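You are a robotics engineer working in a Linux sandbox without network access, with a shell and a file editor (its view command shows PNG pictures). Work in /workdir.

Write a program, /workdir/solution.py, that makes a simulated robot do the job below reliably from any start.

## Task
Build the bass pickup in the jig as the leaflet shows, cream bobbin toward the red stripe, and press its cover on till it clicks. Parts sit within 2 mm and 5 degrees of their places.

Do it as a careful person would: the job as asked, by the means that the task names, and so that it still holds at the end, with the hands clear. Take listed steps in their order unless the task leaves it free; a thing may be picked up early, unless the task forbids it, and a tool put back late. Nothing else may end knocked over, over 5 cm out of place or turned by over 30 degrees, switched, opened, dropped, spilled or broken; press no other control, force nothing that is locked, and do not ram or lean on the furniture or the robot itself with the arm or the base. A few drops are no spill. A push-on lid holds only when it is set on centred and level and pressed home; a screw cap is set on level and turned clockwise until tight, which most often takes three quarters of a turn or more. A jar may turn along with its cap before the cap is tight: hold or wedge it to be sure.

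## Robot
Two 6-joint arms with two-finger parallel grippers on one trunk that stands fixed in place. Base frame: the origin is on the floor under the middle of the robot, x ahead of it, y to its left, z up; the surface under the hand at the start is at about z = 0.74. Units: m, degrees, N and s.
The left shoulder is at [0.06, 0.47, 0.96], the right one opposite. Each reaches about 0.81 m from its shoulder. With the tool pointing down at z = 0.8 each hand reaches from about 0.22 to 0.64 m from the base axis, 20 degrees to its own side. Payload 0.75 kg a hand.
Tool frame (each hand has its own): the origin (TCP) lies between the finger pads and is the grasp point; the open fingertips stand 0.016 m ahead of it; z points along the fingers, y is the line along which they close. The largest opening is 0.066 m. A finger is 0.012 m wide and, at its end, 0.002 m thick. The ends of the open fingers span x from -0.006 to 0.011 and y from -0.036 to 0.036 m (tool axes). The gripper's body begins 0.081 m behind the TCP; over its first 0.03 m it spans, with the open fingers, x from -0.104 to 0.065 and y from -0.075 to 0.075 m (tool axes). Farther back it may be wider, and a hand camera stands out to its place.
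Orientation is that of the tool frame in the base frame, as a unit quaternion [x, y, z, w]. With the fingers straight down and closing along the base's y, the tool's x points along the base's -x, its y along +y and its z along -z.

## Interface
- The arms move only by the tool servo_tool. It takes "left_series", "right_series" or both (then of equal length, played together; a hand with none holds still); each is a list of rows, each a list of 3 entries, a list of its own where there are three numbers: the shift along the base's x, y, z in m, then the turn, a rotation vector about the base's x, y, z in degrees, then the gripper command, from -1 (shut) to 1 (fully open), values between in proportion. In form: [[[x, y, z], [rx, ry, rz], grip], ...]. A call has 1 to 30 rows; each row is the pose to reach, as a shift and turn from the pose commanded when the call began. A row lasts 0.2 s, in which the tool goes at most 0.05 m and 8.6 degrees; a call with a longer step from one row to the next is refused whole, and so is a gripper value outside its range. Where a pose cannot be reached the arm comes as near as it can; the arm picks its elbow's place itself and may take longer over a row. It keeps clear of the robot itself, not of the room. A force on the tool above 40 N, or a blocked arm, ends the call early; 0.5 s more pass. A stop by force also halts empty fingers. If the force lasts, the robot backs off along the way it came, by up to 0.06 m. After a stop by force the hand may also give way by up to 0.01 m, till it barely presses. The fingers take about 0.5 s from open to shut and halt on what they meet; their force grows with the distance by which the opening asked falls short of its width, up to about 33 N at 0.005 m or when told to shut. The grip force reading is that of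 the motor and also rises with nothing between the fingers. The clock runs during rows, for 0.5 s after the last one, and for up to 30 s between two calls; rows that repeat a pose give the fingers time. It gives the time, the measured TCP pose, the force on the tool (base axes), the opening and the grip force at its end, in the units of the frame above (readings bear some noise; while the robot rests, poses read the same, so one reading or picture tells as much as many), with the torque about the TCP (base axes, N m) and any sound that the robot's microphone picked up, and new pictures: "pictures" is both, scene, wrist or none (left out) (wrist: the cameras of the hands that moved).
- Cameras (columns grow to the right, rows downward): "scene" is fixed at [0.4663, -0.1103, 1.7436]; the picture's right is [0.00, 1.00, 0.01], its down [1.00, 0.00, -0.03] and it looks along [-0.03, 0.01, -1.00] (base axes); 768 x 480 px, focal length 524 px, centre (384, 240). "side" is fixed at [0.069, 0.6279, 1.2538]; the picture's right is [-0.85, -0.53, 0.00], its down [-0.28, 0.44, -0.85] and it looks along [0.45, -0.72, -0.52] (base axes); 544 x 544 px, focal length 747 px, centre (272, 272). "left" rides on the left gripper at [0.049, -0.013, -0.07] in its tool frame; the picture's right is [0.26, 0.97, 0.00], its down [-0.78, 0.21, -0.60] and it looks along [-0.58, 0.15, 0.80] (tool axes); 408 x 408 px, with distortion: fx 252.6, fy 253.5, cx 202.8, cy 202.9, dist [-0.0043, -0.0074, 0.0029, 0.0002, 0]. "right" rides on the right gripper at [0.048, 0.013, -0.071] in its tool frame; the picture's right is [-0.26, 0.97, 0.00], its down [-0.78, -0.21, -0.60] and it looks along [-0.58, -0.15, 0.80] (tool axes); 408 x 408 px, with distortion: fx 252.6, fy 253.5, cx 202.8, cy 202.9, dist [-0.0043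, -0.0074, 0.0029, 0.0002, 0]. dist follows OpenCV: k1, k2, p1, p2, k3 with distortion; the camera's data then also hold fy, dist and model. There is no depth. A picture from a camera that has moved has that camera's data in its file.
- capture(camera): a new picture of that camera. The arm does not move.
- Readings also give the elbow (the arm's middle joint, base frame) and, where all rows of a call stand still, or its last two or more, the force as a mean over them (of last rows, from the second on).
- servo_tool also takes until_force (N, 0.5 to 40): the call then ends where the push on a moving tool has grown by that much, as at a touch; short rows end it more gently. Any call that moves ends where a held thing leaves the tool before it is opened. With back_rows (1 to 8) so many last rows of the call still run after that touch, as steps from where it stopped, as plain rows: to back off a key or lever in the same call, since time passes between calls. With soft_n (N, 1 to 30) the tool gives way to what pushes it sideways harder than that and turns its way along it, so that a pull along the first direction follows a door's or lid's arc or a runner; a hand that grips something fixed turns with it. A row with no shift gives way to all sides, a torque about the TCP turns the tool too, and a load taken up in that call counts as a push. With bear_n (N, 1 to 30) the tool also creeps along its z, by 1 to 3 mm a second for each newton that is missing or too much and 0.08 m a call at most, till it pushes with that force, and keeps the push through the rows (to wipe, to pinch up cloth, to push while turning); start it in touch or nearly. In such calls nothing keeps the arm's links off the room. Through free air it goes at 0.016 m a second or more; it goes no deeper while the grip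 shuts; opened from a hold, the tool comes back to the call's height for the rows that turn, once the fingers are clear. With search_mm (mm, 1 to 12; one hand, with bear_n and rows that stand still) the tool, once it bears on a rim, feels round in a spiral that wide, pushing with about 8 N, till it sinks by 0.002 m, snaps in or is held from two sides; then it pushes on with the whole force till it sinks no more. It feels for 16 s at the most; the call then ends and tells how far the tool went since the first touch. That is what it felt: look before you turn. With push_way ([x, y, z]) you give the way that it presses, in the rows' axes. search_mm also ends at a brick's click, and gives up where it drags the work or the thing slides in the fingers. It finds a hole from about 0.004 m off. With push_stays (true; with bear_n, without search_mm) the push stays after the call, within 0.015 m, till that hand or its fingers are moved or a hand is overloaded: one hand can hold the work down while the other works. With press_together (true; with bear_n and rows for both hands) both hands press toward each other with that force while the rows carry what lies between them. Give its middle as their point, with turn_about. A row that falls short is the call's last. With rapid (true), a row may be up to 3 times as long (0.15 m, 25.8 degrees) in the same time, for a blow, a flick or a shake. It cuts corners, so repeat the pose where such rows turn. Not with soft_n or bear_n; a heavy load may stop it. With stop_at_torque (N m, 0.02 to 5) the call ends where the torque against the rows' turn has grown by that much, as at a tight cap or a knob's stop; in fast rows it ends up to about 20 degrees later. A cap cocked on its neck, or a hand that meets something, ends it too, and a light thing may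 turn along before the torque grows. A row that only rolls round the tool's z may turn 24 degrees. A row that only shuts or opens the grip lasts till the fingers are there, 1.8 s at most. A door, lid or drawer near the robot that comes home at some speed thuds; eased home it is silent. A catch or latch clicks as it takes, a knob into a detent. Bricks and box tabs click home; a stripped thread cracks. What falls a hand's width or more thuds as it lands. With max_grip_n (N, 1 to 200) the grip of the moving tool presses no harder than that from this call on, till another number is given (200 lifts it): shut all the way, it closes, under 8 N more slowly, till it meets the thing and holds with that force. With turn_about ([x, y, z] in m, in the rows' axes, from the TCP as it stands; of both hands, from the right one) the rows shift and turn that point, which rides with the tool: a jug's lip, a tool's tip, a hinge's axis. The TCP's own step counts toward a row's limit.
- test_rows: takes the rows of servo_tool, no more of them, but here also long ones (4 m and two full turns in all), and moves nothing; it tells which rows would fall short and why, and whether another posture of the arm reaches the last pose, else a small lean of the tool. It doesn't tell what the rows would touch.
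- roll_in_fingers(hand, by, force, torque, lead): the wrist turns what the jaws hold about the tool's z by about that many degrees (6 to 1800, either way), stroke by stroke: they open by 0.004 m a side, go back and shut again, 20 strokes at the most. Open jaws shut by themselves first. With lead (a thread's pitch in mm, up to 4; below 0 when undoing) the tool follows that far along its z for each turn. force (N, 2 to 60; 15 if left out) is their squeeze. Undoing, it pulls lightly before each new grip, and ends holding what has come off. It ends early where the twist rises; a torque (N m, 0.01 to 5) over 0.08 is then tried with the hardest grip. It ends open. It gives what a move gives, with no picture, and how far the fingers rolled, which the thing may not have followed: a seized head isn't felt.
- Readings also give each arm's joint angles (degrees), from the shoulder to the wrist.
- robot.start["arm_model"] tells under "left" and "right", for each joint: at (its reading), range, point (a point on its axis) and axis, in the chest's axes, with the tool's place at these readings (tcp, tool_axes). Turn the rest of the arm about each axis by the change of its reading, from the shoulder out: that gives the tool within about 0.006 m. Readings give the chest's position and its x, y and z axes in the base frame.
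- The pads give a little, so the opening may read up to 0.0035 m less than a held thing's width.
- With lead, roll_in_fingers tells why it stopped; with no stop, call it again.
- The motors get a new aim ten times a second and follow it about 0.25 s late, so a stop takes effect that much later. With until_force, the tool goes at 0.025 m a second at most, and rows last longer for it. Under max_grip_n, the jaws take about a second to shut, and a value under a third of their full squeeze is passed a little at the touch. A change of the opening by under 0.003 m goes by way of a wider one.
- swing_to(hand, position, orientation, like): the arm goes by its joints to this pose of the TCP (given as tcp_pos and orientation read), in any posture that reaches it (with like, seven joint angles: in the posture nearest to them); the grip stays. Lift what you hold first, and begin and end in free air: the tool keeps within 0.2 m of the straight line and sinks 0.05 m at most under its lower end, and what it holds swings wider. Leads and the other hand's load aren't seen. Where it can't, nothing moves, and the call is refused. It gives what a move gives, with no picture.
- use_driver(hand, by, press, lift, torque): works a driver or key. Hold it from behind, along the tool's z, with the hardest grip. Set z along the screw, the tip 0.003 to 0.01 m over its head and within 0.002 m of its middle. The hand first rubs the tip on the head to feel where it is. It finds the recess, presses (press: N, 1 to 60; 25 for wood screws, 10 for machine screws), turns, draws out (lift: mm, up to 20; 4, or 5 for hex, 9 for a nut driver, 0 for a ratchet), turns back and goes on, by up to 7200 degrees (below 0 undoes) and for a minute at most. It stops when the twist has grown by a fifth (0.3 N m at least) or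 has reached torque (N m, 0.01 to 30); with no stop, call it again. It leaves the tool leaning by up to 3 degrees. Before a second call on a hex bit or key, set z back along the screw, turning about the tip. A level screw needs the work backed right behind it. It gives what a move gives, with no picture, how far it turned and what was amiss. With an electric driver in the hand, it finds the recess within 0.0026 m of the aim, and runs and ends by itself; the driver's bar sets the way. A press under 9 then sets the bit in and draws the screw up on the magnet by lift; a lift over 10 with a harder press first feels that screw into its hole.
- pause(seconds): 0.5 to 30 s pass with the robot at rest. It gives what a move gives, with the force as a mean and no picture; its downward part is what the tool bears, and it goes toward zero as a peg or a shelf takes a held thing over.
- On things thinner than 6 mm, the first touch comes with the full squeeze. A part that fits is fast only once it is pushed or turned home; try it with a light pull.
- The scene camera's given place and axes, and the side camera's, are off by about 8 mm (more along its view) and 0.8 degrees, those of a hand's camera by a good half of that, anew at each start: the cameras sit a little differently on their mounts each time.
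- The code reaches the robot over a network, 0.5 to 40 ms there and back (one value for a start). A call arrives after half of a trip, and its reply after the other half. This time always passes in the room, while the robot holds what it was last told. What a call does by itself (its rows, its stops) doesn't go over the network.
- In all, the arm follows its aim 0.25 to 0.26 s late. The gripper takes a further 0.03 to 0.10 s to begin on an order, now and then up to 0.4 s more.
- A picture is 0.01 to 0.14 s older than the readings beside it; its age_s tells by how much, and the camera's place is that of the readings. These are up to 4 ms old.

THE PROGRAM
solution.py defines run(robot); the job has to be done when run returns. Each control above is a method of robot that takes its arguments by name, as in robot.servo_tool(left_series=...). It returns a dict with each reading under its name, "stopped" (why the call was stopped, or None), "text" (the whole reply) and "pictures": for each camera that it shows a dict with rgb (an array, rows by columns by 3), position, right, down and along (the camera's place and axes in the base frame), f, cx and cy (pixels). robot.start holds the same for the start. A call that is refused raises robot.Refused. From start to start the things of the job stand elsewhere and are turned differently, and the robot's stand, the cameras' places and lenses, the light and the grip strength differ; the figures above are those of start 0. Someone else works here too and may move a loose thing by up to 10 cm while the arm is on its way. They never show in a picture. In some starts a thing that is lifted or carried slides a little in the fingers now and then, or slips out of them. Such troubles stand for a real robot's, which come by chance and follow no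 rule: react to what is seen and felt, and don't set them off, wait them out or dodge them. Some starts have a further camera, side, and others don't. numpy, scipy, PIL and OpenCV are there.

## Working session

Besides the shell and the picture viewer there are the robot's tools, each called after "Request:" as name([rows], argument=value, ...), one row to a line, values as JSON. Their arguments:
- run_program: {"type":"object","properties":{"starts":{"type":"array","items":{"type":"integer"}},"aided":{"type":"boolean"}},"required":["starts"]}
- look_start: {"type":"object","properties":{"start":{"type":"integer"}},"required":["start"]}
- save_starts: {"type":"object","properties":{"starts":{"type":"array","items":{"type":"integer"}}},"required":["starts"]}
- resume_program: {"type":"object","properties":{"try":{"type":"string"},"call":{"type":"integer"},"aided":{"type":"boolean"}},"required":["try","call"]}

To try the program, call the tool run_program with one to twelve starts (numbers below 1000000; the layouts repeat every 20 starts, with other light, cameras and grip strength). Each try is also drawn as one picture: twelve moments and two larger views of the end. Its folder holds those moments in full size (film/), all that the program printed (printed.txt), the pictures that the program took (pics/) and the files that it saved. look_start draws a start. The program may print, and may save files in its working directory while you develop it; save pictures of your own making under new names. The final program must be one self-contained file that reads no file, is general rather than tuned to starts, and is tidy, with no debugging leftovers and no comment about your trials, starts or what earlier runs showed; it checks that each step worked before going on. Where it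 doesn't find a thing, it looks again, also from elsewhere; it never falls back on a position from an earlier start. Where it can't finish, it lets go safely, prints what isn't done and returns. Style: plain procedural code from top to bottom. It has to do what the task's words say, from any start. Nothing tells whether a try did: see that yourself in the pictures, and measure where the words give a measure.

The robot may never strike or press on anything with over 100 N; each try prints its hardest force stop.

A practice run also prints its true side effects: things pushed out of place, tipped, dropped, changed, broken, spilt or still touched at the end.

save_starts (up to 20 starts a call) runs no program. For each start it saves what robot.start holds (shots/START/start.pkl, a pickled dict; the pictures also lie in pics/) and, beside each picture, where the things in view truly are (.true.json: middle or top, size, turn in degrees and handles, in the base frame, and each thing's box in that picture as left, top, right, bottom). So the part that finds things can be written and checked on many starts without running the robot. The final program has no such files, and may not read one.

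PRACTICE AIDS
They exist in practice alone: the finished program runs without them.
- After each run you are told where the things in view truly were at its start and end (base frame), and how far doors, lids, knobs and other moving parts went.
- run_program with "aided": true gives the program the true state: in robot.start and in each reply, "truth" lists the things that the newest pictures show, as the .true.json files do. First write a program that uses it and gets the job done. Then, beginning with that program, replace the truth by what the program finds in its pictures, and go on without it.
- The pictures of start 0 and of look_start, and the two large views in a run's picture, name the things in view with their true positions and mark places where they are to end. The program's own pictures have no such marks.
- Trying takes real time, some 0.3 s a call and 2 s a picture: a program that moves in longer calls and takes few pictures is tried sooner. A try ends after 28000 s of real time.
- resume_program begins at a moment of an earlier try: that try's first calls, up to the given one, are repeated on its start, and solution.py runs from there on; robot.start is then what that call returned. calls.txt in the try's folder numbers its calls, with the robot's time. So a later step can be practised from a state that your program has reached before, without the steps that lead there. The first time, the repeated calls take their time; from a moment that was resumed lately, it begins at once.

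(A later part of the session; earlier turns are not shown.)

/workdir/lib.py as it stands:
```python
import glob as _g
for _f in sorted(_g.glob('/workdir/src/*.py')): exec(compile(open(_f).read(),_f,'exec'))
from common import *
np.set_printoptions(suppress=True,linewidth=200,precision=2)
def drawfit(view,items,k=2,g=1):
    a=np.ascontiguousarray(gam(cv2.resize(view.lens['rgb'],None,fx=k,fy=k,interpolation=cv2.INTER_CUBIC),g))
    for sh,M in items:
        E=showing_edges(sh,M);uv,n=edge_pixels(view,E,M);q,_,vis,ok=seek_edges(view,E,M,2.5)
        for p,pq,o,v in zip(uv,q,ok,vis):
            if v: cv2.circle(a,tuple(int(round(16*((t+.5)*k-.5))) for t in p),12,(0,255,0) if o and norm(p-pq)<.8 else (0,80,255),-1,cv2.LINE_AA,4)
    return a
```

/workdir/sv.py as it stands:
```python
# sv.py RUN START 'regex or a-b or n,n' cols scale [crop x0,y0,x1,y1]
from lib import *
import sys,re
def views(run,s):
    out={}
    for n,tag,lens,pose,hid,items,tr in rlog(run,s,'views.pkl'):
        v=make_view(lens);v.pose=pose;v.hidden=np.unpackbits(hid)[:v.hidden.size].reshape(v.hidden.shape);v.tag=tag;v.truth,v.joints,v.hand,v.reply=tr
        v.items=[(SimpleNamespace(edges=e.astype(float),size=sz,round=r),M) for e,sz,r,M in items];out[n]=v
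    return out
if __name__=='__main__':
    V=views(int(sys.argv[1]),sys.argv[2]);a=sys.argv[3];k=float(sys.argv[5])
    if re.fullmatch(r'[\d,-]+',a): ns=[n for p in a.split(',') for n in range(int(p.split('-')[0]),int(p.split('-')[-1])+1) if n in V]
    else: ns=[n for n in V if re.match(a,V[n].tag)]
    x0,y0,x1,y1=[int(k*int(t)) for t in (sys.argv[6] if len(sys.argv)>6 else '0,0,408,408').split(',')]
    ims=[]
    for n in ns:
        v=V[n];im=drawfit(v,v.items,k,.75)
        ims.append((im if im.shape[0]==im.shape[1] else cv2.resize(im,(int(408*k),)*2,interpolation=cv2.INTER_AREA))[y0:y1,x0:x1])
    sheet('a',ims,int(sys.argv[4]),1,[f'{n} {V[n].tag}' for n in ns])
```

Request:
run_program(starts=[1,3,17], aided=true)

```text
start 1: the program ran to its end; ended at 243 s after 147 calls; force stops 0; side effects: none; picture: runs/016_start1/film.png
truly, at the start (base frame, m): pickup base plate middle [0.343, -0.271, 0.762], turned -75.0 degrees; ferrite bar middle [0.403, -0.256, 0.757], turned -75.0 degrees; spacer strip middle [0.437, -0.247, 0.757], turned -75.0 degrees; spacer strip middle [0.467, -0.239, 0.757], turned -75.0 degrees; cream bobbin middle [0.433, 0.313, 0.746], turned 32.0 degrees; gold pole piece middle [0.288, 0.022, 0.752], turned 17.0 degrees; gold pole piece middle [0.552, 0.017, 0.752], turned -53.0 degrees; gold pole piece middle [0.289, -0.041, 0.752], turned 151.0 degrees; gold pole piece middle [0.347, -0.058, 0.752], turned 89.0 degrees; gold pole piece middle [0.396, -0.085, 0.752], turned -179.0 degrees; black bobbin middle [0.486, 0.148, 0.746], turned -68.0 degrees; silver pole piece middle [0.377, -0.001, 0.752], turned -157.0 degrees; silver pole piece middle [0.538, 0.202, 0.752], turned 103.0 degrees; silver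 pole piece middle [0.464, 0.225, 0.752], turned 180.0 degrees; silver pole piece middle [0.401, 0.028, 0.752], turned -89.0 degrees; silver pole piece middle [0.375, -0.035, 0.752], turned -56.0 degrees
truly, at the end (base frame, m): pickup base plate middle [0.343, -0.271, 0.762], turned -75.0 degrees; ferrite bar middle [0.403, -0.256, 0.757], turned -75.0 degrees; spacer strip middle [0.437, -0.247, 0.757], turned -75.0 degrees; spacer strip middle [0.467, -0.239, 0.757], turned -75.0 degrees; cream bobbin middle [0.433, 0.313, 0.746], turned 32.0 degrees; gold pole piece middle [0.288, 0.022, 0.752], turned 17.0 degrees; gold pole piece middle [0.552, 0.017, 0.752], turned -53.0 degrees; gold pole piece middle [0.289, -0.041, 0.752], turned 151.0 degrees; gold pole piece middle [0.347, -0.058, 0.752], turned 89.0 degrees; gold pole piece middle [0.396, -0.085, 0.752], turned -179.0 degrees; black bobbin middle [0.486, 0.148, 0.746], turned -68.0 degrees; silver pole piece middle [0.377, -0.001, 0.752], turned -157.0 degrees; silver pole piece middle [0.538, 0.202, 0.752], turned 103.0 degrees; silver pole piece middle [0.464, 0.225, 0.752], turned 180.0 degrees; silver pole piece middle [0.401, 0.028, 0.752], turned -89.0 degrees; silver pole piece middle [0.375, -0.035, 0.752], turned -56.0 degrees
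 thing.pose[1, 3]), things_of(base)[0], offset, depth)
    ~~~~~^^^^^^^^^^^^^^^^^^^^^^^^^^^^^^^^^^^^^^^^^^^^^^^^^^^^^^^^^^^^^^^^^^^^^^^^^^^^^^^^^^^
  File "solution.py", line 1145, in bring
    pick(arm, thing, grasp)
    ~~~~^^^^^^^^^^^^^^^^^^^
  File "solution.py", line 1058, in pick
    raise Trouble(f"the {thing.kind} isn't where it was")
<run_path>.Trouble: the ferrite bar isn't where it was

start 3: the program ran to its end; ended at 281 s after 186 calls; force stops 0; side effects: none; picture: runs/016_start3/film.png
truly, at the start (base frame, m): pickup base plate middle [0.395, -0.305, 0.762], turned -81.0 degrees; ferrite bar middle [0.456, -0.295, 0.757], turned -81.0 degrees; spacer strip middle [0.491, -0.29, 0.757], turned -81.0 degrees; spacer strip middle [0.522, -0.285, 0.757], turned -81.0 degrees; cream bobbin middle [0.471, 0.057, 0.746], turned -16.0 degrees; gold pole piece middle [0.568, 0.022, 0.752], turned -80.0 degrees; gold pole piece middle [0.29, -0.12, 0.752], turned -165.0 degrees; gold pole piece middle [0.446, 0.183, 0.752], turned 165.0 degrees; gold pole piece middle [0.305, -0.04, 0.752], turned -30.0 degrees; gold pole piece middle [0.439, 0.105, 0.752], turned -60.0 degrees; black bobbin middle [0.549, 0.211, 0.746], turned 44.0 degrees; silver pole piece middle [0.564, 0.116, 0.752], turned -106.0 degrees; silver pole piece middle [0.296, 0.152, 0.752], turned -92.0 degrees; silver pole piece middle [0.45, 0.21, 0.752], turned 36.0 degrees; silver pole piece middle [0.282, 0.049, 0.752], turned -101.0 degrees; silver pole piece middle [0.369, -0.041, 0.752], turned 35.0 degrees
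truly, at the end (base frame, m): pickup base plate middle [0.477, -0.09, 0.766], turned -90.0 degrees; ferrite bar middle [0.456, -0.295, 0.757], turned -81.0 degrees; spacer strip middle [0.491, -0.29, 0.757], turned -81.0 degrees; spacer strip middle [0.522, -0.285, 0.757], turned -81.0 degrees; cream bobbin middle [0.471, 0.057, 0.746], turned -16.0 degrees; gold pole piece middle [0.568, 0.022, 0.752], turned -80.0 degrees; gold pole piece middle [0.29, -0.12, 0.752], turned -165.0 degrees; gold pole piece middle [0.446, 0.183, 0.752], turned 165.0 degrees; gold pole piece middle [0.305, -0.04, 0.752], turned -30.0 degrees; gold pole piece middle [0.439, 0.105, 0.752], turned -60.0 degrees; black bobbin middle [0.549, 0.211, 0.746], turned 44.0 degrees; silver pole piece middle [0.564, 0.116, 0.752], turned -106.0 degrees; silver pole piece middle [0.296, 0.152, 0.752], turned -92.0 degrees; silver pole piece middle [0.45, 0.21, 0.752], turned 36.0 degrees; silver pole piece middle [0.282, 0.049, 0.752], turned -101.0 degrees; silver pole piece middle [0.369, -0.041, 0.752], turned 35.0 degrees
^^^^^^^^^^^^^^^^^^^^^^^^^^^^^^^^^^^^^^^^^^^^^^^^^^^^^^^^^^^^^^^^^^^^^
  File "solution.py", line 1143, in bring
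    arm, grasp, end, final = plan_carry(thing, base.pose @ offset)
                             ~~~~~~~~~~^^^^^^^^^^^^^^^^^^^^^^^^^^^
  File "solution.py", line 986, in plan_carry
    raise Trouble(f"no hand can get at the {thing.kind}")
<run_path>.Trouble: no hand can get at the spacer

start 17: the program ran to its end; ended at 189 s after 93 calls; force stops 0; side effects: none; picture: runs/016_start17/film.png
truly, at the start (base frame, m): pickup base plate middle [0.35, -0.243, 0.748], turned -93.0 degrees; ferrite bar middle [0.466, -0.345, 0.757], turned -87.0 degrees; spacer strip middle [0.501, -0.343, 0.757], turned -87.0 degrees; spacer strip middle [0.532, -0.342, 0.757], turned -87.0 degrees; cream bobbin middle [0.457, 0.042, 0.746], turned 89.0 degrees; gold pole piece middle [0.379, -0.16, 0.752], turned 132.0 degrees; gold pole piece middle [0.446, 0.15, 0.752], turned -128.0 degrees; gold pole piece middle [0.4, -0.087, 0.752], turned 159.0 degrees; gold pole piece middle [0.408, -0.048, 0.752], turned -140.0 degrees; gold pole piece middle [0.564, 0.006, 0.752], turned 124.0 degrees; black bobbin middle [0.504, 0.035, 0.746], turned 86.0 degrees; silver pole piece middle [0.592, 0.101, 0.752], turned 146.0 degrees; silver pole piece middle [0.568, -0.15, 0.752], turned -31.0 degrees; silver pole piece middle [0.294, -0.01, 0.752], turned -103.0 degrees; silver pole piece middle [0.313, -0.095, 0.752], turned -175.0 degrees; silver pole piece middle [0.427, -0.134, 0.752], turned -108.0 degrees
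truly, at the end (base frame, m): pickup base plate middle [0.48, -0.168, 0.769], turned -78.0 degrees; ferrite bar middle [0.466, -0.345, 0.757], turned -87.0 degrees; spacer strip middle [0.501, -0.343, 0.757], turned -87.0 degrees; spacer strip middle [0.532, -0.342, 0.757], turned -87.0 degrees; cream bobbin middle [0.457, 0.042, 0.746], turned 89.0 degrees; gold pole piece middle [0.379, -0.16, 0.752], turned 132.0 degrees; gold pole piece middle [0.446, 0.15, 0.752], turned -128.0 degrees; gold pole piece middle [0.4, -0.087, 0.752], turned 159.0 degrees; gold pole piece middle [0.408, -0.048, 0.752], turned -140.0 degrees; gold pole piece middle [0.564, 0.006, 0.752], turned 124.0 degrees; black bobbin middle [0.504, 0.035, 0.746], turned 86.0 degrees; silver pole piece middle [0.592, 0.101, 0.752], turned 146.0 degrees; silver pole piece middle [0.568, -0.15, 0.752], turned -31.0 degrees; silver pole piece middle [0.294, -0.01, 0.752], turned -103.0 degrees; silver pole piece middle [0.313, -0.095, 0.752], turned -175.0 degrees; silver pole piece middle [0.427, -0.134, 0.752], turned -108.0 degrees
goal])
    ~~~~~^^^^^^^^^^^^^^^^^^^^^
  File "solution.py", line 616, in glide
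    play(arm, poses)
    ~~~~^^^^^^^^^^^^
  File "solution.py", line 582, in play
    raise Trouble(f"the {arm.hand} arm stopped: {cell.reply['stopped'] or 'out of reach'}")
<run_path>.Trouble: the right arm stopped: stopped in row 8 (right hand): the held thing left the tool; the commanded pose is now the measured one
```

```bash
cd /workdir; cat > lg.sh <<'E'
# lg.sh RUN START [from-regex] : log after the first mark
sed -n "/${3:-MARK}/,\$p" runs/$(printf %03d $1)_start$2/log.txt | grep -vE '^ |Traceback' | sed 's/array//g; s/  */ /g; s/\[ /[/g; s/ \]/]/g' | cut -c1-${W:-170}
E
chmod +x lg.sh; ./lg.sh 16 3; ./lg.sh 16 17 | grep -v ' st '
```

```text
[87 t164] MARK base plate
[91 t191] #87 locate base plate 79/82 [([0.34, -0.41, 1.53, 4.61, 0.5 , 0.35]), ([-0.49, 4.62, 1. , 755.54])]
[91 t191] plan base plate 2.5 right [-7. 0. 16. -19. 0. 179.] [477. -86. 756. 0. 0. 90.] True
[94 t196] #88 locate base plate 95/96 [([0.04, 0.24, -0.23, -4.3 , -0.66, -0.18]), ([0.16, 0.32, 1. , 755.33])]
[97 t198] #89 locate base plate 91/93 [([-0.38, 0.1 , 0.14, -0.27, 0.09, 0.02]), ([0.07, 0.05, 1. , 755.47])]
[99 t201] gripped 48.0 12.4 [0.15 0.15 0.41 -0.07 0.18 -0.09]
[103 t206] #90 hold base plate 33/65 [1.18 0.09 0.29 -0.36 7.28 1.32]
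[103 t206] #91 jig 25/30 [0.24 -0.1 0.73 0.02 -0.01 0.16]
[105 t208] st [0.72 0.32 1.51 0.22 -0.15 -0.17] z22.4 lead [-2.51 0.37] F [7.4, 3.7, -2.8] w 48.0
[107 t209] #92 hold base plate 59/66 [-1.6 -0.24 -1.03 -0.16 1.72 -1.59]
[107 t209] #93 jig 84/92 [-0. -0.23 0.69 0.08 -0.05 -0.03]
[108 t209] st [0.73 0.13 2.12 0.02 0.2 0.28] z21.8 lead [-0.07 0.31] F [1.6, 2.0, 0.7] w 48.0
[109 t210] st [-0.19 -0.1 0. -0.08 0.22 -0.29] z23.9 lead [-1.2 -1.59] F [-5.6, -3.6, -0.1] w 48.0
[110 t211] st [0.65 0.48 0.29 -0.16 -0.04 -0.17] z23.6 lead [-1.28 -0.57] F [-1.7, -0.7, -1.0] w 48.0
[111 t212] st [0.02 0.36 1.06 0.25 -0.24 0.36] z22.8 lead [-0.1 -1.49] F [-7.1, -4.8, 1.6] w 48.0
[112 t212] st [-0. 0.07 1.16 0.25 -0.05 0.23] z22.7 lead [-2.55 -0.56] F [5.9, 4.0, -2.7] w 48.0
[113 t213] st [-0. 0.07 0.96 0.25 -0.05 0.23] z22.9 lead [-2.6 -0.6] F [4.5, 3.3, -3.9] w 48.0
[114 t214] st [-0.09 0.43 -0.17 0.09 -0.01 0.08] z24.1 lead [-2.62 -0.6] F [7.7, 5.2, -3.1] w 48.0
[115 t214] st [-0.66 -0.72 -0.61 -0.15 0.21 0.21] z24.5 lead [-0.85 -0.68] F [0.5, -0.3, 0.0] w 48.0
[116 t215] st [0.74 0.72 -0.27 0.07 -0.26 -0.38] z24.2 lead [-0.56 -0.71] F [-4.2, -2.8, 0.3] w 48.2
[117 t216] st [0.48 1.28 0.07 0.33 -0.26 0.03] z23.8 lead [-0.88 -0.6] F [-3.2, -2.7, 0.2] w 48.0
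[118 t217] st [0.15 0.23 1.26 0.09 -0.17 0.05] z21.1 lead [0.04 -0.62] F [-5.5, -4.2, 2.1] w 48.0
[119 t217] st [-0.1 -0.1 -0.53 -0.06 -0.01 0.08] z20.1 lead [-0.09 -0.59] F [-5.1, -4.5, 2.6] w 48.0
[120 t218] st [-0.41 -0.32 -1.42 -0.16 0.09 0.02] z20.0 lead [-0.04 -0.69] F [-3.0, -2.9, 2.6] w 48.0
[121 t219] st [-0.61 -0.52 -1.4 -0.16 0.09 0.02] z19.9 lead [0.03 -0.69] F [-4.7, -4.0, 4.0] w 48.2
[122 t219] st [-0.48 -0.77 -1.4 -0.16 0.09 0.02] z19.8 lead [0.07 -0.63] F [-2.3, -2.5, 3.9] w 48.2
[123 t220] st [-0.29 -0.31 -0.89 -0.08 0.01 0.] z19.2 lead [0.18 -0.66] F [-7.0, -4.1, 6.6] w 48.2
[124 t221] st [-0.59 -0.7 -1.4 -0.08 0.01 0.] z19.1 lead [-0.5 0.25] F [0.5, 0.8, 7.2] w 48.2
[125 t222] st [-0.67 -0.72 -1.51 -0.16 -0.07 -0.01] z19.1 lead [-0.48 0.39] F [2.8, 1.4, 9.5] w 48.2
[125 t222] insert True
[127 t223] #94 hold base plate 54/68 [-2.42 -0.09 1.07 0.1 0.64 0.01]
[127 t223] #95 jig 103/107 [-0.19 -0.05 -0.2 0.1 0.06 -0.]
[132 t228] #96 jig 148/152 [0.16 0.16 0.21 0.07 -0.08 0.07]
[132 t228] #97 seated base plate 63/82 [0.35 -0.78 3.02 0.36 0.6 0.06]
[132 t228] MARK ferrite bar
[136 t234] #98 locate ferrite bar 59/98 [([0.25, 0.06, -1.85, -0.02, 1. , 0.63]), ([-1. , -0.01, 1. , 752.15])]
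[136 t234] plan ferrite bar 1.5 right [-7. 0. 17. -19. 0. 179.] [479. -85. 758. 0. 0. 90.] True
[139 t240] #99 locate ferrite bar 69/98 [([-1.04, -1.58, 13.9 , -0.04, -17.29, -2.72]), ([16.07, 0.32, 0.96, 766.07])]
[142 t242] #100 locate ferrite bar 56/98 [([5.62, -1.09, 3.7 , -0.01, 8.2 , 1.28]), ([8.07, 0.03, 0.99, 771.19])]
[144 t244] st [-0.89 0.34 0.3 -0.07 0.35 -0.02] z33.4 lead [-0.7 -0.4] F [2.8, 0.3, 0.1] w 20.400000000000002
[145 t244] st [0.41 0.32 0.38 -0.13 -0.05 -0.09] z33.3 lead [-0.67 -0.4] F [-1.6, -1.4, 0.2] w 20.400000000000002
[146 t246] gripped 0.0 0.0 [-0.12 -0.34 0.29 0.03 0.21 0.24]
[150 t250] #101 hold ferrite bar 6/46 [1.84 -0.02 0.17 0.04 -0.47 -0.14]
[150 t250] #102 jig 103/124 [0.19 -0. 0.08 -0.01 0.1 -0.04]
[152 t252] st [-0.98 0.46 0.53 -0.12 0.18 0.12] z28.9 lead [-1.51 -0.4] F [1.9, 1.4, 0.0] w 0.0
[153 t253] st [1.46 -0.4 0.55 0.04 -0.3 -0.01] z28.9 lead [-0.72 -0.43] F [-3.7, -3.6, -0.8] w 0.0
[154 t253] st [0.89 -0.39 0.55 0.04 0.04 -0.14] z28.9 lead [-0.77 -0.32] F [-1.5, -1.3, 1.2] w 0.0
[156 t254] #103 hold ferrite bar 9/44 [-1.83 -0.31 -0.38 0.15 1.83 -0.49]
[156 t254] #104 jig 88/106 [-0.25 0.14 -0.01 -0.04 0.1 0.06]
[157 t255] st [0.93 0.53 4.14 0.47 -0.03 -0.22] z23.9 lead [-2.72 1.43] F [6.5, 5.9, -1.9] w 0.0
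[158 t256] st [2.46 0.91 4.12 0.38 -0.61 -0.12] z23.9 lead [-2.9 -0.39] F [-0.7, 0.1, -2.8] w 0.0
[159 t257] st [0.02 0.95 3.29 0.15 -0.24 0.25] z24.8 lead [-3.09 -0.4] F [1.3, 0.7, -1.2] w 0.0
[160 t257] st [-0.01 0.85 1.19 0.15 -0.06 0.1] z26.8 lead [-3.2 -0.39] F [1.4, 1.6, -3.5] w 0.0
[161 t258] st [-1.48 0.26 0.19 -0.58 -0.1 -0.14] z27.9 lead [-1.3 -0.45] F [-3.8, -1.8, 0.6] w 0.0
[162 t259] st [-0.64 1.14 0.54 -0.25 -0.27 -0.08] z27.5 lead [-1.3 -0.41] F [-2.4, -1.6, -0.5] w 0.0
[163 t259] st [0.12 -0.39 0.47 -0.01 -0.02 -0.22] z27.6 lead [-1.3 -0.41] F [0.0, 0.1, 0.8] w 0.0
[164 t260] st [0.54 0.01 0.47 -0.01 -0.22 0.09] z27.6 lead [-2.63 -0.34] F [1.8, 2.8, -2.3] w 0.0
[165 t261] st [-0.74 -0.74 -0.05 -0.18 0.12 0.05] z28.1 lead [-1.32 -0.4] F [-2.9, -1.4, -1.4] w 0.0
[166 t262] st [1.54 1.72 0.73 0.46 -0.53 -0.12] z27.3 lead [-1.32 -0.36] F [-5.6, -3.8, 0.2] w 0.0
[167 t262] st [-1.39 -0.34 -2.18 -0.17 0.28 0.07] z28.0 lead [-0.45 -0.34] F [-0.6, -1.0, 1.8] w 0.0
[168 t263] st [0.46 -0.42 -1.29 -0.1 -0.29 -0.] z27.8 lead [-0.34 -0.41] F [-4.1, -3.4, 1.6] w 0.0
[169 t264] st [-0.62 -0.98 -1.21 -0.17 0.11 0.13] z27.5 lead [-1.15 0.54] F [3.3, 2.3, 0.3] w 0.0
[170 t265] st [0.53 0.38 0.31 -0.09 -0.12 -0.06] z25.7 lead [-0.28 -0.22] F [-3.1, -3.2, 2.3] w 0.0
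[171 t265] st [0.48 0.27 2.24 0.24 -0.27 -0.17] z21.9 lead [-0.28 -0.26] F [-6.9, -5.8, 1.4] w 0.0
[172 t266] st [-0.54 -1.02 -1.25 -0.17 0.13 -0.03] z21.7 lead [-1.32 0.83] F [4.9, 2.3, 1.5] w 0.0
[173 t267] st [-0.32 -0.6 -0.29 -0.09 0.05 -0.04] z20.5 lead [-0.45 0.] F [0.0, 1.0, 3.1] w 0.0
[174 t268] st [-0.34 -0.62 -1.06 -0.17 0.13 -0.03] z20.4 lead [-0.46 -0.01] F [3.1, 2.2, 6.8] w 0.0
[175 t268] st [-0.24 -0.48 -0.93 -0. 0.13 -0.03] z20.3 lead [-0.37 -0.1] F [-2.3, -2.1, 6.7] w 0.0
[175 t268] insert True
[177 t269] #105 hold ferrite bar 8/44 [-0.41 0.21 0.22 -0.35 -1.65 0.31]
[177 t269] #106 jig 84/103 [-0.1 -0.17 -0.05 -0.05 0.02 -0.07]
[182 t274] #107 jig 187/242 [0.38 0.13 -0.05 -0. -0.03 0.08]
[182 t274] #108 seated ferrite bar 16/98 [-0.66 0.91 3.04 -0.32 0.98 0.02]
[182 t274] MARK spacer
[186 t281] #109 locate spacer 90/92 [([1.41, -0.93, -8.11, -0.13, -0.03, -0.08]), ([0.03, -0.14, 1. , 731.89])]
<run_path>.Trouble: no hand can get at the spacer

[186 t281] MARK end
[73 t146] MARK base plate
[77 t170] #77 locate base plate 82/82 [([-0.23, 0.34, 3.48, 0.66, 0.09, 0.13]), ([-0.1 , 0.66, 1. , 743.48])]
[77 t170] plan base plate 2.0 right [-7. 0. 16. -19. 0. 179.] [484. -141. 756. 0. 0. 90.] True
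[81 t177] #78 locate base plate 94/96 [([-0.11, 0.33, -1.09, -0.25, -0.02, -0.04]), ([-0.07, 0.41, 1. , 742.4])]
[85 t180] #79 locate base plate 84/86 [([0.13, -0.04, -0.49, 0.03, 0.06, 0.04]), ([-0.13, 0.44, 1. , 741.91])]
[91 t185] gripped 48.0 13.6 [1.35 0.88 0.09 0.06 -0.22 -0.3]
[93 t189] TEXT stopped in row 8 (right hand): the held thing left the tool; the commanded pose is now the measured one ['stopped in row 8 (right hand): the held thing lef
<run_path>.Trouble: the right arm stopped: stopped in row 8 (right hand): the held thing left the tool; the commanded pose is now the measured one

[93 t189] MARK end
```

```bash
cd /workdir && rm -f v/a.png; python sv.py 16 3 89,90,94,97,98,99 3 1.25; grep TEXT runs/016_start17/log.txt;  ./lg.sh 16 1 | grep -v ' st '
```

```text
[93 t189] TEXT stopped in row 8 (right hand): the held thing left the tool; the commanded pose is now the measured one ['stopped in row 8 (right hand): the held thing left the tool; the commanded pose is now the measured one']
[87 t158] MARK base plate
[91 t184] #89 locate base plate 72/72 [([1.31, -1.04, 1.5 , 1.86, -0.09, -0.04]), ([0.09, 1.86, 1. , 755.5])]
[91 t184] plan base plate 2.4 right [7. 0. 16. 0. 12. 0.] [478. -41. 756. -0. -0. -90.] True
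[94 t188] #90 locate base plate 95/96 [([-0.1 , 0.75, 0.05, -2.36, -0.09, -0.09]), ([0.18, -0.5 , 1. , 755.58])]
[98 t191] #91 locate base plate 86/89 [([-0.07, 0.25, -0.45, 0.51, 0.34, 0.04]), ([-0.16, 0.01, 1. , 755.13])]
[102 t196] gripped 0.0 24.1 [-0.18 0.6 -1.51 -0.24 0.24 -0.12]
[107 t207] #92 hold base plate 16/44 [0. 1. -0.9 1.33 0.25 0.14]
[107 t207] #93 jig 25/27 [0.55 -0.08 0.01 0.03 0.02 0.06]
[110 t209] #94 hold base plate 1/46 [0.94 0. -0.12 0.19 -0.86 0.38]
[110 t209] #95 jig 50/53 [0.25 -0.14 0.2 0.09 0.12 0.12]
[130 t224] insert True
[132 t225] #96 hold base plate 0/46 [0. 0. 0. -0. 0. -0.]
[132 t225] #97 jig 47/55 [-0.1 0.5 -0.13 0.09 0.06 0.03]
[137 t229] #98 jig 135/143 [-0.15 -0.47 0.22 0.2 -0.16 -0.07]
[137 t229] #99 seated base plate 3/96 [-0.09 -1.69 0.5 -0.18 -0.37 -1.24]
[137 t229] MARK ferrite bar
[140 t235] #100 locate ferrite bar 67/98 [([0.16, -1.52, 7.33, -0.01, -10.34, -1.19]), ([10.29, 0.09, 0.98, 761.33])]
[140 t235] plan ferrite bar 1.4 right [7. 0. 17. 0. 12. 0.] [477. -43. 758. -0. 0. -92.] True
[143 t239] #101 locate ferrite bar 47/79 [([-18.3 , 2.98, 21.42, 0.4 , -13.5 , 2.95]), ([23.16, -0.39, 0.91, 779.12])]
[147 t243] #102 locate ferrite bar 43/98 [([10.85, 0.34, -5.77, -0. , 5.6 , 0.03]), ([17.93, -0.41, 0.95, 778.22])]
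<run_path>.Trouble: the ferrite bar isn't where it was

[147 t243] MARK end
```

View /workdir/v/a.png

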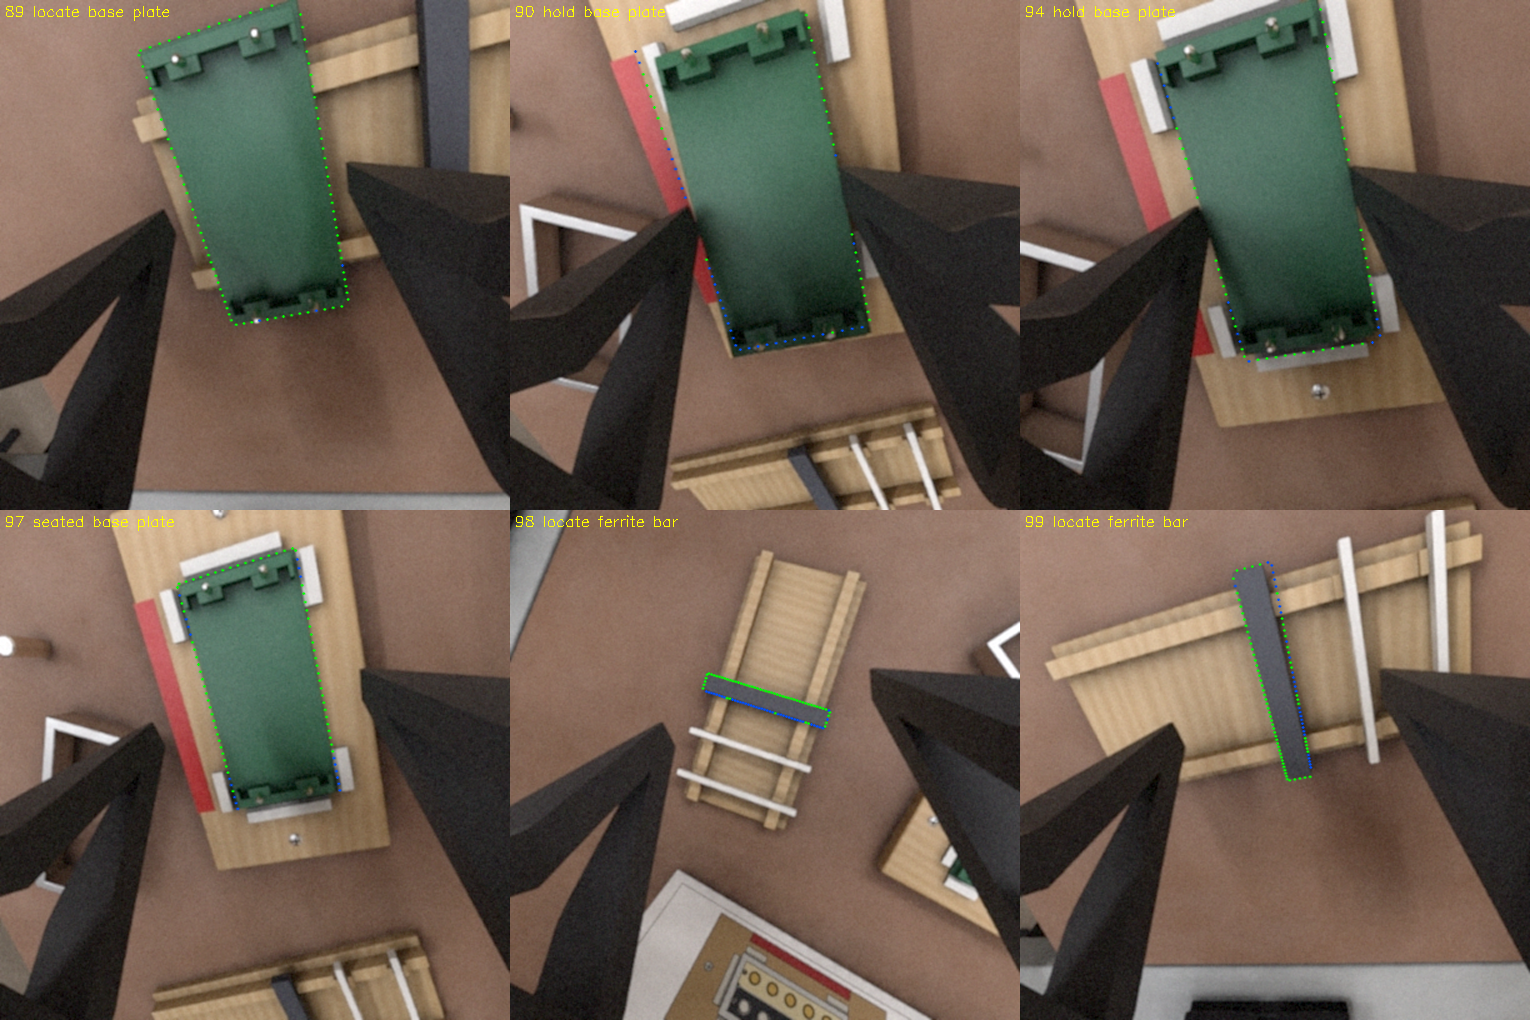

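```bash
cd /workdir && wc -l src/*.py && cat src/a_geom.py src/b_arm.py src/c_shapes.py
```

```text
   71 src/a_geom.py
   36 src/b_arm.py
  136 src/c_shapes.py
  134 src/d_vision.py
  136 src/e_survey.py
  183 src/f_motion.py
  182 src/g_look.py
  112 src/h_plan.py
  160 src/i_handle.py
   23 src/j_main.py
 1173 total
"""Builds the bass pickup in its jig and presses the cover on.

The scene camera tells roughly where things lie. The hand cameras measure them closely, by fitting
edge models, and also calibrate the arms. Lengths are in mm and angles in degrees, except at the
robot's interface. A pose is a 4 x 4 matrix; a thing's origin is the middle of its underside.
"""
from types import SimpleNamespace

import cv2
import numpy as np
from scipy.optimize import least_squares
from scipy.spatial.transform import Rotation

inv = np.linalg.inv
norm = np.linalg.norm


# ---------------------------------------------------------------- poses

def shift(x=0.0, y=0.0, z=0.0):
    M = np.eye(4)
    M[:3, 3] = x, y, z
    return M


def spin(axis, angle):
    """Turn about the x (0), y (1) or z (2) axis."""
    M = np.eye(4)
    a, b = (axis + 1) % 3, (axis + 2) % 3
    M[a, a] = M[b, b] = np.cos(np.radians(angle))
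    M[b, a] = np.sin(np.radians(angle))
    M[a, b] = -M[b, a]
    return M


def flat(x, y, z, yaw=0.0):
    return shift(x, y, z) @ spin(2, yaw)


def yaw_of(M):
    return np.degrees(np.arctan2(M[1, 0], M[0, 0]))


def tilt_of(M):
    return np.degrees(np.arccos(np.clip(M[2, 2], -1, 1)))


def from_six(six):
    M = shift(*six[:3])
    M[:3, :3] = cv2.Rodrigues(np.radians(np.asarray(six[3:6], float)))[0]
    return M


def to_six(M):
    return np.r_[M[:3, 3], Rotation.from_matrix(M[:3, :3]).as_rotvec(degrees=True)]


def gap(goal, now):
    """Shift and turn, in base axes, that lead from one pose to another."""
    return np.r_[goal[:3, 3] - now[:3, 3], to_six(goal @ inv(now))[3:]]


def moved(M, six):
    """The pose shifted, and turned about its own origin, in base axes."""
    return shift(*M[:3, 3]) @ from_six(six) @ shift(*-M[:3, 3]) @ M


def apply(M, points):
    return np.asarray(points) @ M[:3, :3].T + M[:3, 3]


# ---------------------------------------------------------------- the arms' geometry

SIDE = {"right": 1, "left": -1}
UPPER_ARM, ELBOW_BEND, FOREARM, HAND = 305.85, 11.227, 300.0, 199.7
JOINT_AXES = (2, 1, 1, 2, 1, 2)
LINKS = (shift(), shift(59.55, 0, 300), shift(z=FOREARM), shift(), shift(), shift(z=HAND))
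JOINT_LOW = np.array([-170, -100, 17, -170, 12, -171])
JOINT_HIGH = np.array([170, 67, 170, 170, 122, 171])


def shoulder(hand):
    return np.array([60.0, -470.0 * SIDE[hand], 960.0])


def link_frames(hand, joints):
    """The frame after each joint and, last, the tool's. Joints turn the same way in both arms."""
    frames, M = [], shift(*shoulder(hand))
    for axis, angle, link in zip(JOINT_AXES, joints, LINKS):
        frames.append(M @ spin(axis, angle))
        M = frames[-1] @ link
    return frames + [M]


def joints_for(hand, tool):
    """Joint angles for a tool pose; beyond reach the elbow comes out straight."""
    wrist = tool[:3, 3] - HAND * tool[:3, 2] - shoulder(hand)
    span = min(norm(wrist), UPPER_ARM + FOREARM - 1e-6)
    heading = np.degrees(np.arctan2(wrist[1], wrist[0]))
    bend = np.degrees(np.arccos((span ** 2 - UPPER_ARM ** 2 - FOREARM ** 2) / (2 * UPPER_ARM * FOREARM)))
    lean = np.degrees(np.arccos(wrist[2] / norm(wrist))
                      - np.arccos((span ** 2 + UPPER_ARM ** 2 - FOREARM ** 2) / (2 * UPPER_ARM * span)))
    M = spin(1, -lean - bend) @ spin(2, -heading) @ tool
    rolls = np.degrees([np.arctan2(M[1, 2], M[0, 2]), np.arctan2(M[2, 1], -M[2, 0])])
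    return np.array([heading, lean - ELBOW_BEND, bend + ELBOW_BEND, rolls[0], tilt_of(M), rolls[1]])


# ---------------------------------------------------------------- what the things look like

TABLE = 740.0
JIG_TOP = 16.0
RAIL_TOP = 14.0
EDGE_NOISE = 0.6

# An edge sample holds its place, its direction (inside to the left), its tone (weights of red, green
# and blue by which the inside exceeds the outside) and the slopes of view at which it shows.
ALWAYS, FACING, AVERTED = (-np.inf, np.inf), (0, np.inf), (-np.inf, 0)
LIGHT, DARK, RED, WHITE, GREEN = (0, 1, 0), (-0.3, -0.7, 0), (0.7, -1, 0), (-0.3, 0, 1), (-1, 0.8, 0)


def line(start, end, tone, when=ALWAYS, pitch=3.0, trim=1.0):
    way = np.subtract(end, start)
    length = norm(way)
    steps = np.linspace(trim, length - trim, max(2, int(length / pitch)))[:, None]
    return np.c_[start + steps * way / length, np.tile([*way / length, *tone, *when], (len(steps), 1))]


def oblong(x, y, z, length, width, tone, when=ALWAYS, pitch=3.0, trim=1.0):
    """Four lines: the -x end, the -y side, the +x end and the +y side."""
    corners = [(x + a * length / 2, y + b * width / 2, z) for a, b in ((-1, -1), (1, -1), (1, 1), (-1, 1))]
    return [line(corners[i - 1], corners[i], tone, when, pitch, trim) for i in range(4)]


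def arc(x, y, z, diameter, tone, count=12, start=0, end=360, when=ALWAYS):
    a = np.radians(start + (np.arange(count) + 0.5) / count * (end - start))
    return np.c_[x + np.cos(a) * diameter / 2, y + np.sin(a) * diameter / 2, z + 0 * a,
                 -np.sin(a), np.cos(a), 0 * a, np.tile([*tone, *when], (count, 1))]


def block_edges(x, y, low, high, length, width, tone, pitch=3.0, trim=1.0):
    """The outline of a block against what lies under it."""
    return (oblong(x, y, high, length, width, tone, AVERTED, pitch, trim)
            + oblong(x, y, low, length, width, tone, FACING, pitch, trim))


def jig_edges():
    edges = oblong(0, 0, JIG_TOP, 169, 89, LIGHT, pitch=5, trim=4)[:3]
    edges += oblong(0, 40.2, JIG_TOP + 0.8, 100.3, 9, RED, trim=2)[:3]
    edges += [line((x, 44.5, JIG_TOP), (x - 34, 44.5, JIG_TOP), LIGHT, pitch=5, trim=4) for x in (84.5, -50.5)]
    for end in (-1, 1):
        edges += block_edges(55.25 * end, 0, JIG_TOP, JIG_TOP + 5, 5.2, 39.7, WHITE, trim=1.8)
        for y in (-28.75, 28.75):
            edges += block_edges(40 * end, y, JIG_TOP, JIG_TOP + 5, 19.8, 5.2, WHITE, trim=1.8)
    return edges


def holder_edges():
    holes = [arc(32 * i, y, 12, 10.6, DARK, 10) for i in range(-2, 3) for y in (-18, 18)]
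    return oblong(0, 0, 12, 166, 72, LIGHT, pitch=5, trim=3) + holes


def rack_edges():
    return oblong(0, 0, 6, 180, 80, LIGHT) + oblong(0, 30, 14, 180, 8, LIGHT) + oblong(0, -30, 14, 180, 8, LIGHT)


def plate_edges():
    return (oblong(0, 0, 0.2, 101.6, 48.8, GREEN, FACING) + oblong(0, 0, 1.4, 101.6, 48.8, GREEN, AVERTED)[1::2]
            + oblong(0, 0, 1.4, 101.6, 48.8, GREEN, (-0.35, 0))[::2]
            + oblong(0, 0, 7.5, 96.4, 44, GREEN, (-np.inf, -0.55))[::2])


def bobbin_edges(length, width, tone, hole_tone):
    edges = oblong(0, 0, 12.3, length, width, tone, trim=6.4)
    edges += [arc(17 * i, 0, 12.3, 9.4, hole_tone) for i in range(-2, 3)]
    edges += [arc(x, 0, 12.3, 3.0, hole_tone, 6) for x in (-43.5, 43.5)]
    for i, (a, b) in enumerate(((1, 1), (-1, 1), (-1, -1), (1, -1))):
        edges.append(arc(a * (length / 2 - 6.4), b * (width / 2 - 6.4), 12.3, 12.8, tone, 4, 90 * i, 90 * i + 90))
    return edges


def strip_edges(length, width, tone):
    return oblong(0, 0, 5.6, length, width, tone, AVERTED, 2) + oblong(0, 0, 0.3, length, width, tone, FACING, 2)


def cover_edges():
    return oblong(0, 0, 20, 101.5, 48.5, (-0.5, 0, 1)) + oblong(0, 0, 20, 92.5, 39.7, (0.3, 0, -1))


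def pole_edges(top_tone, side_tone):
    return [arc(0, 0, 22.5, 8.9, top_tone, 20), arc(0, 0, 1, 9.2, side_tone, 8, -70, 70, (0.05, np.inf)),
            line((0, 4.65, 1), (0, 4.65, 22), side_tone), line((0, -4.65, 22), (0, -4.65, 1), side_tone)]


def make_shape(size, edges, patches, solids=None, grip_height=0.0, is_round=False):
    """Patches are (colour, x, y, length, width, rim) as seen from above; solids are (x, y, length, width, height)."""
    return SimpleNamespace(size=np.array(size, float), edges=np.vstack(edges), patches=patches, round=is_round,
                           solids=solids or [(0, 0, *size)], grip_height=grip_height)


SHAPES = {
    "jig": make_shape((170, 90, JIG_TOP), jig_edges(), [("wood", 0, 0, 168, 88, 0), ("red", 0, 41, 100, 9, 0)]),
    "holder": make_shape((166, 72, 12), holder_edges(), [("wood", 0, 0, 166, 72, 0)]),
    "rack": make_shape((180, 80, 10), rack_edges(), [("wood", 0, 0, 178, 78, 0)],
                       [(0, 0, 180, 80, 6), (0, 30, 180, 8, 14), (0, -30, 180, 8, 14)]),
    "base plate": make_shape((101.6, 48.8, 7.5), plate_edges(), [("green", 0, 0, 102, 49, 0)], grip_height=0.2),
    "ferrite bar": make_shape((88, 12, 6), strip_edges(88.1, 11.8, (0, -1, 0.5)), [("grey", 0, 0, 88, 12, 0)],
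                              grip_height=1.5),
    "spacer": make_shape((88, 4, 6), strip_edges(88.2, 4.1, WHITE), [("white", 0, 0, 88, 4, 0)], grip_height=1.5),
    "cream bobbin": make_shape((96, 21.5, 12.5), bobbin_edges(96.0, 21.8, (0, 0.7, 0.3), DARK),
                               [("cream", 0, 0, 94, 21, 0)], grip_height=8.0),
    "black bobbin": make_shape((96, 21.5, 12.5), bobbin_edges(95.6, 21.5, (-1, -0.4, 0.6), (0.5, -0.5, -1)),
                               [("grey", 0, 0, 94, 21, 0)], grip_height=8.0),
    "cover": make_shape((102, 49, 20), cover_edges(), [("metal", 0, 0, 102, 49, 5)], grip_height=9.0),
    "silver pole": make_shape((9.4, 9.4, 23), pole_edges((-0.4, 0, 1), (-0.5, -0.5, 0)), [], grip_height=11.0,
                              is_round=True),
    "gold pole": make_shape((9.4, 9.4, 23), pole_edges((0.3, 1, -0.6), (0.5, 0, -1)), [], grip_height=11.0,
                            is_round=True),
    "lying silver pole": make_shape((23.5, 9.5, 9.5), oblong(0, 0, 6, 23.5, 8.5, (-0.7, 0.5, 0.5), pitch=1.5), [], grip_height=0.3),
    "lying gold pole": make_shape((23.5, 9.5, 9.5), oblong(0, 0, 6, 23.5, 9.0, (0, 0.7, -0.7), pitch=1.5), [], grip_height=0.3),
}


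def finger_shape(opening):
    edges = []
    for side in (1, -1):
        outline = [(x, side * (opening / 2 + y), z) for x, y, z in (
            (15.7, 17.5, -20), (8.45, 2, 15.9), (8.45, 0.05, 15.9), (-1.4, 0.05, 15.9), (-18.2, 4.73, -30))][::side]
        edges += [line(a, b, DARK, pitch=2, trim=0.7) for a, b in zip(outline, outline[1:])]
    return make_shape((0, 0, 0), edges, [])


def finger_hulls(opening):
    """Corners, in the tool's frame, of the four convex bodies that make up the fingers."""
    blade = [(8.5, 0, 16), (8.5, 2, 16), (-1.4, 0, 16), (-1.4, 2, 16), (21, 6, -45), (21, 28.5, -45),
             (-36, 9.5, -78), (-36, 42, -78)]
    root = [(x, y, z) for x, z in ((24, -43), (31.5, -50), (35, -64), (-20, -64)) for y in (6.5, 36)]
    return [(np.array(body) + (0, opening / 2, 0)) * (1, side, 1) for body in (blade, root) for side in (1, -1)]


def box_corners(x, y, length, width, height):
    return np.array([(x + a * length, y + b * width, z) for a in (-0.5, 0.5) for b in (-0.5, 0.5) for z in (0, height)])
```

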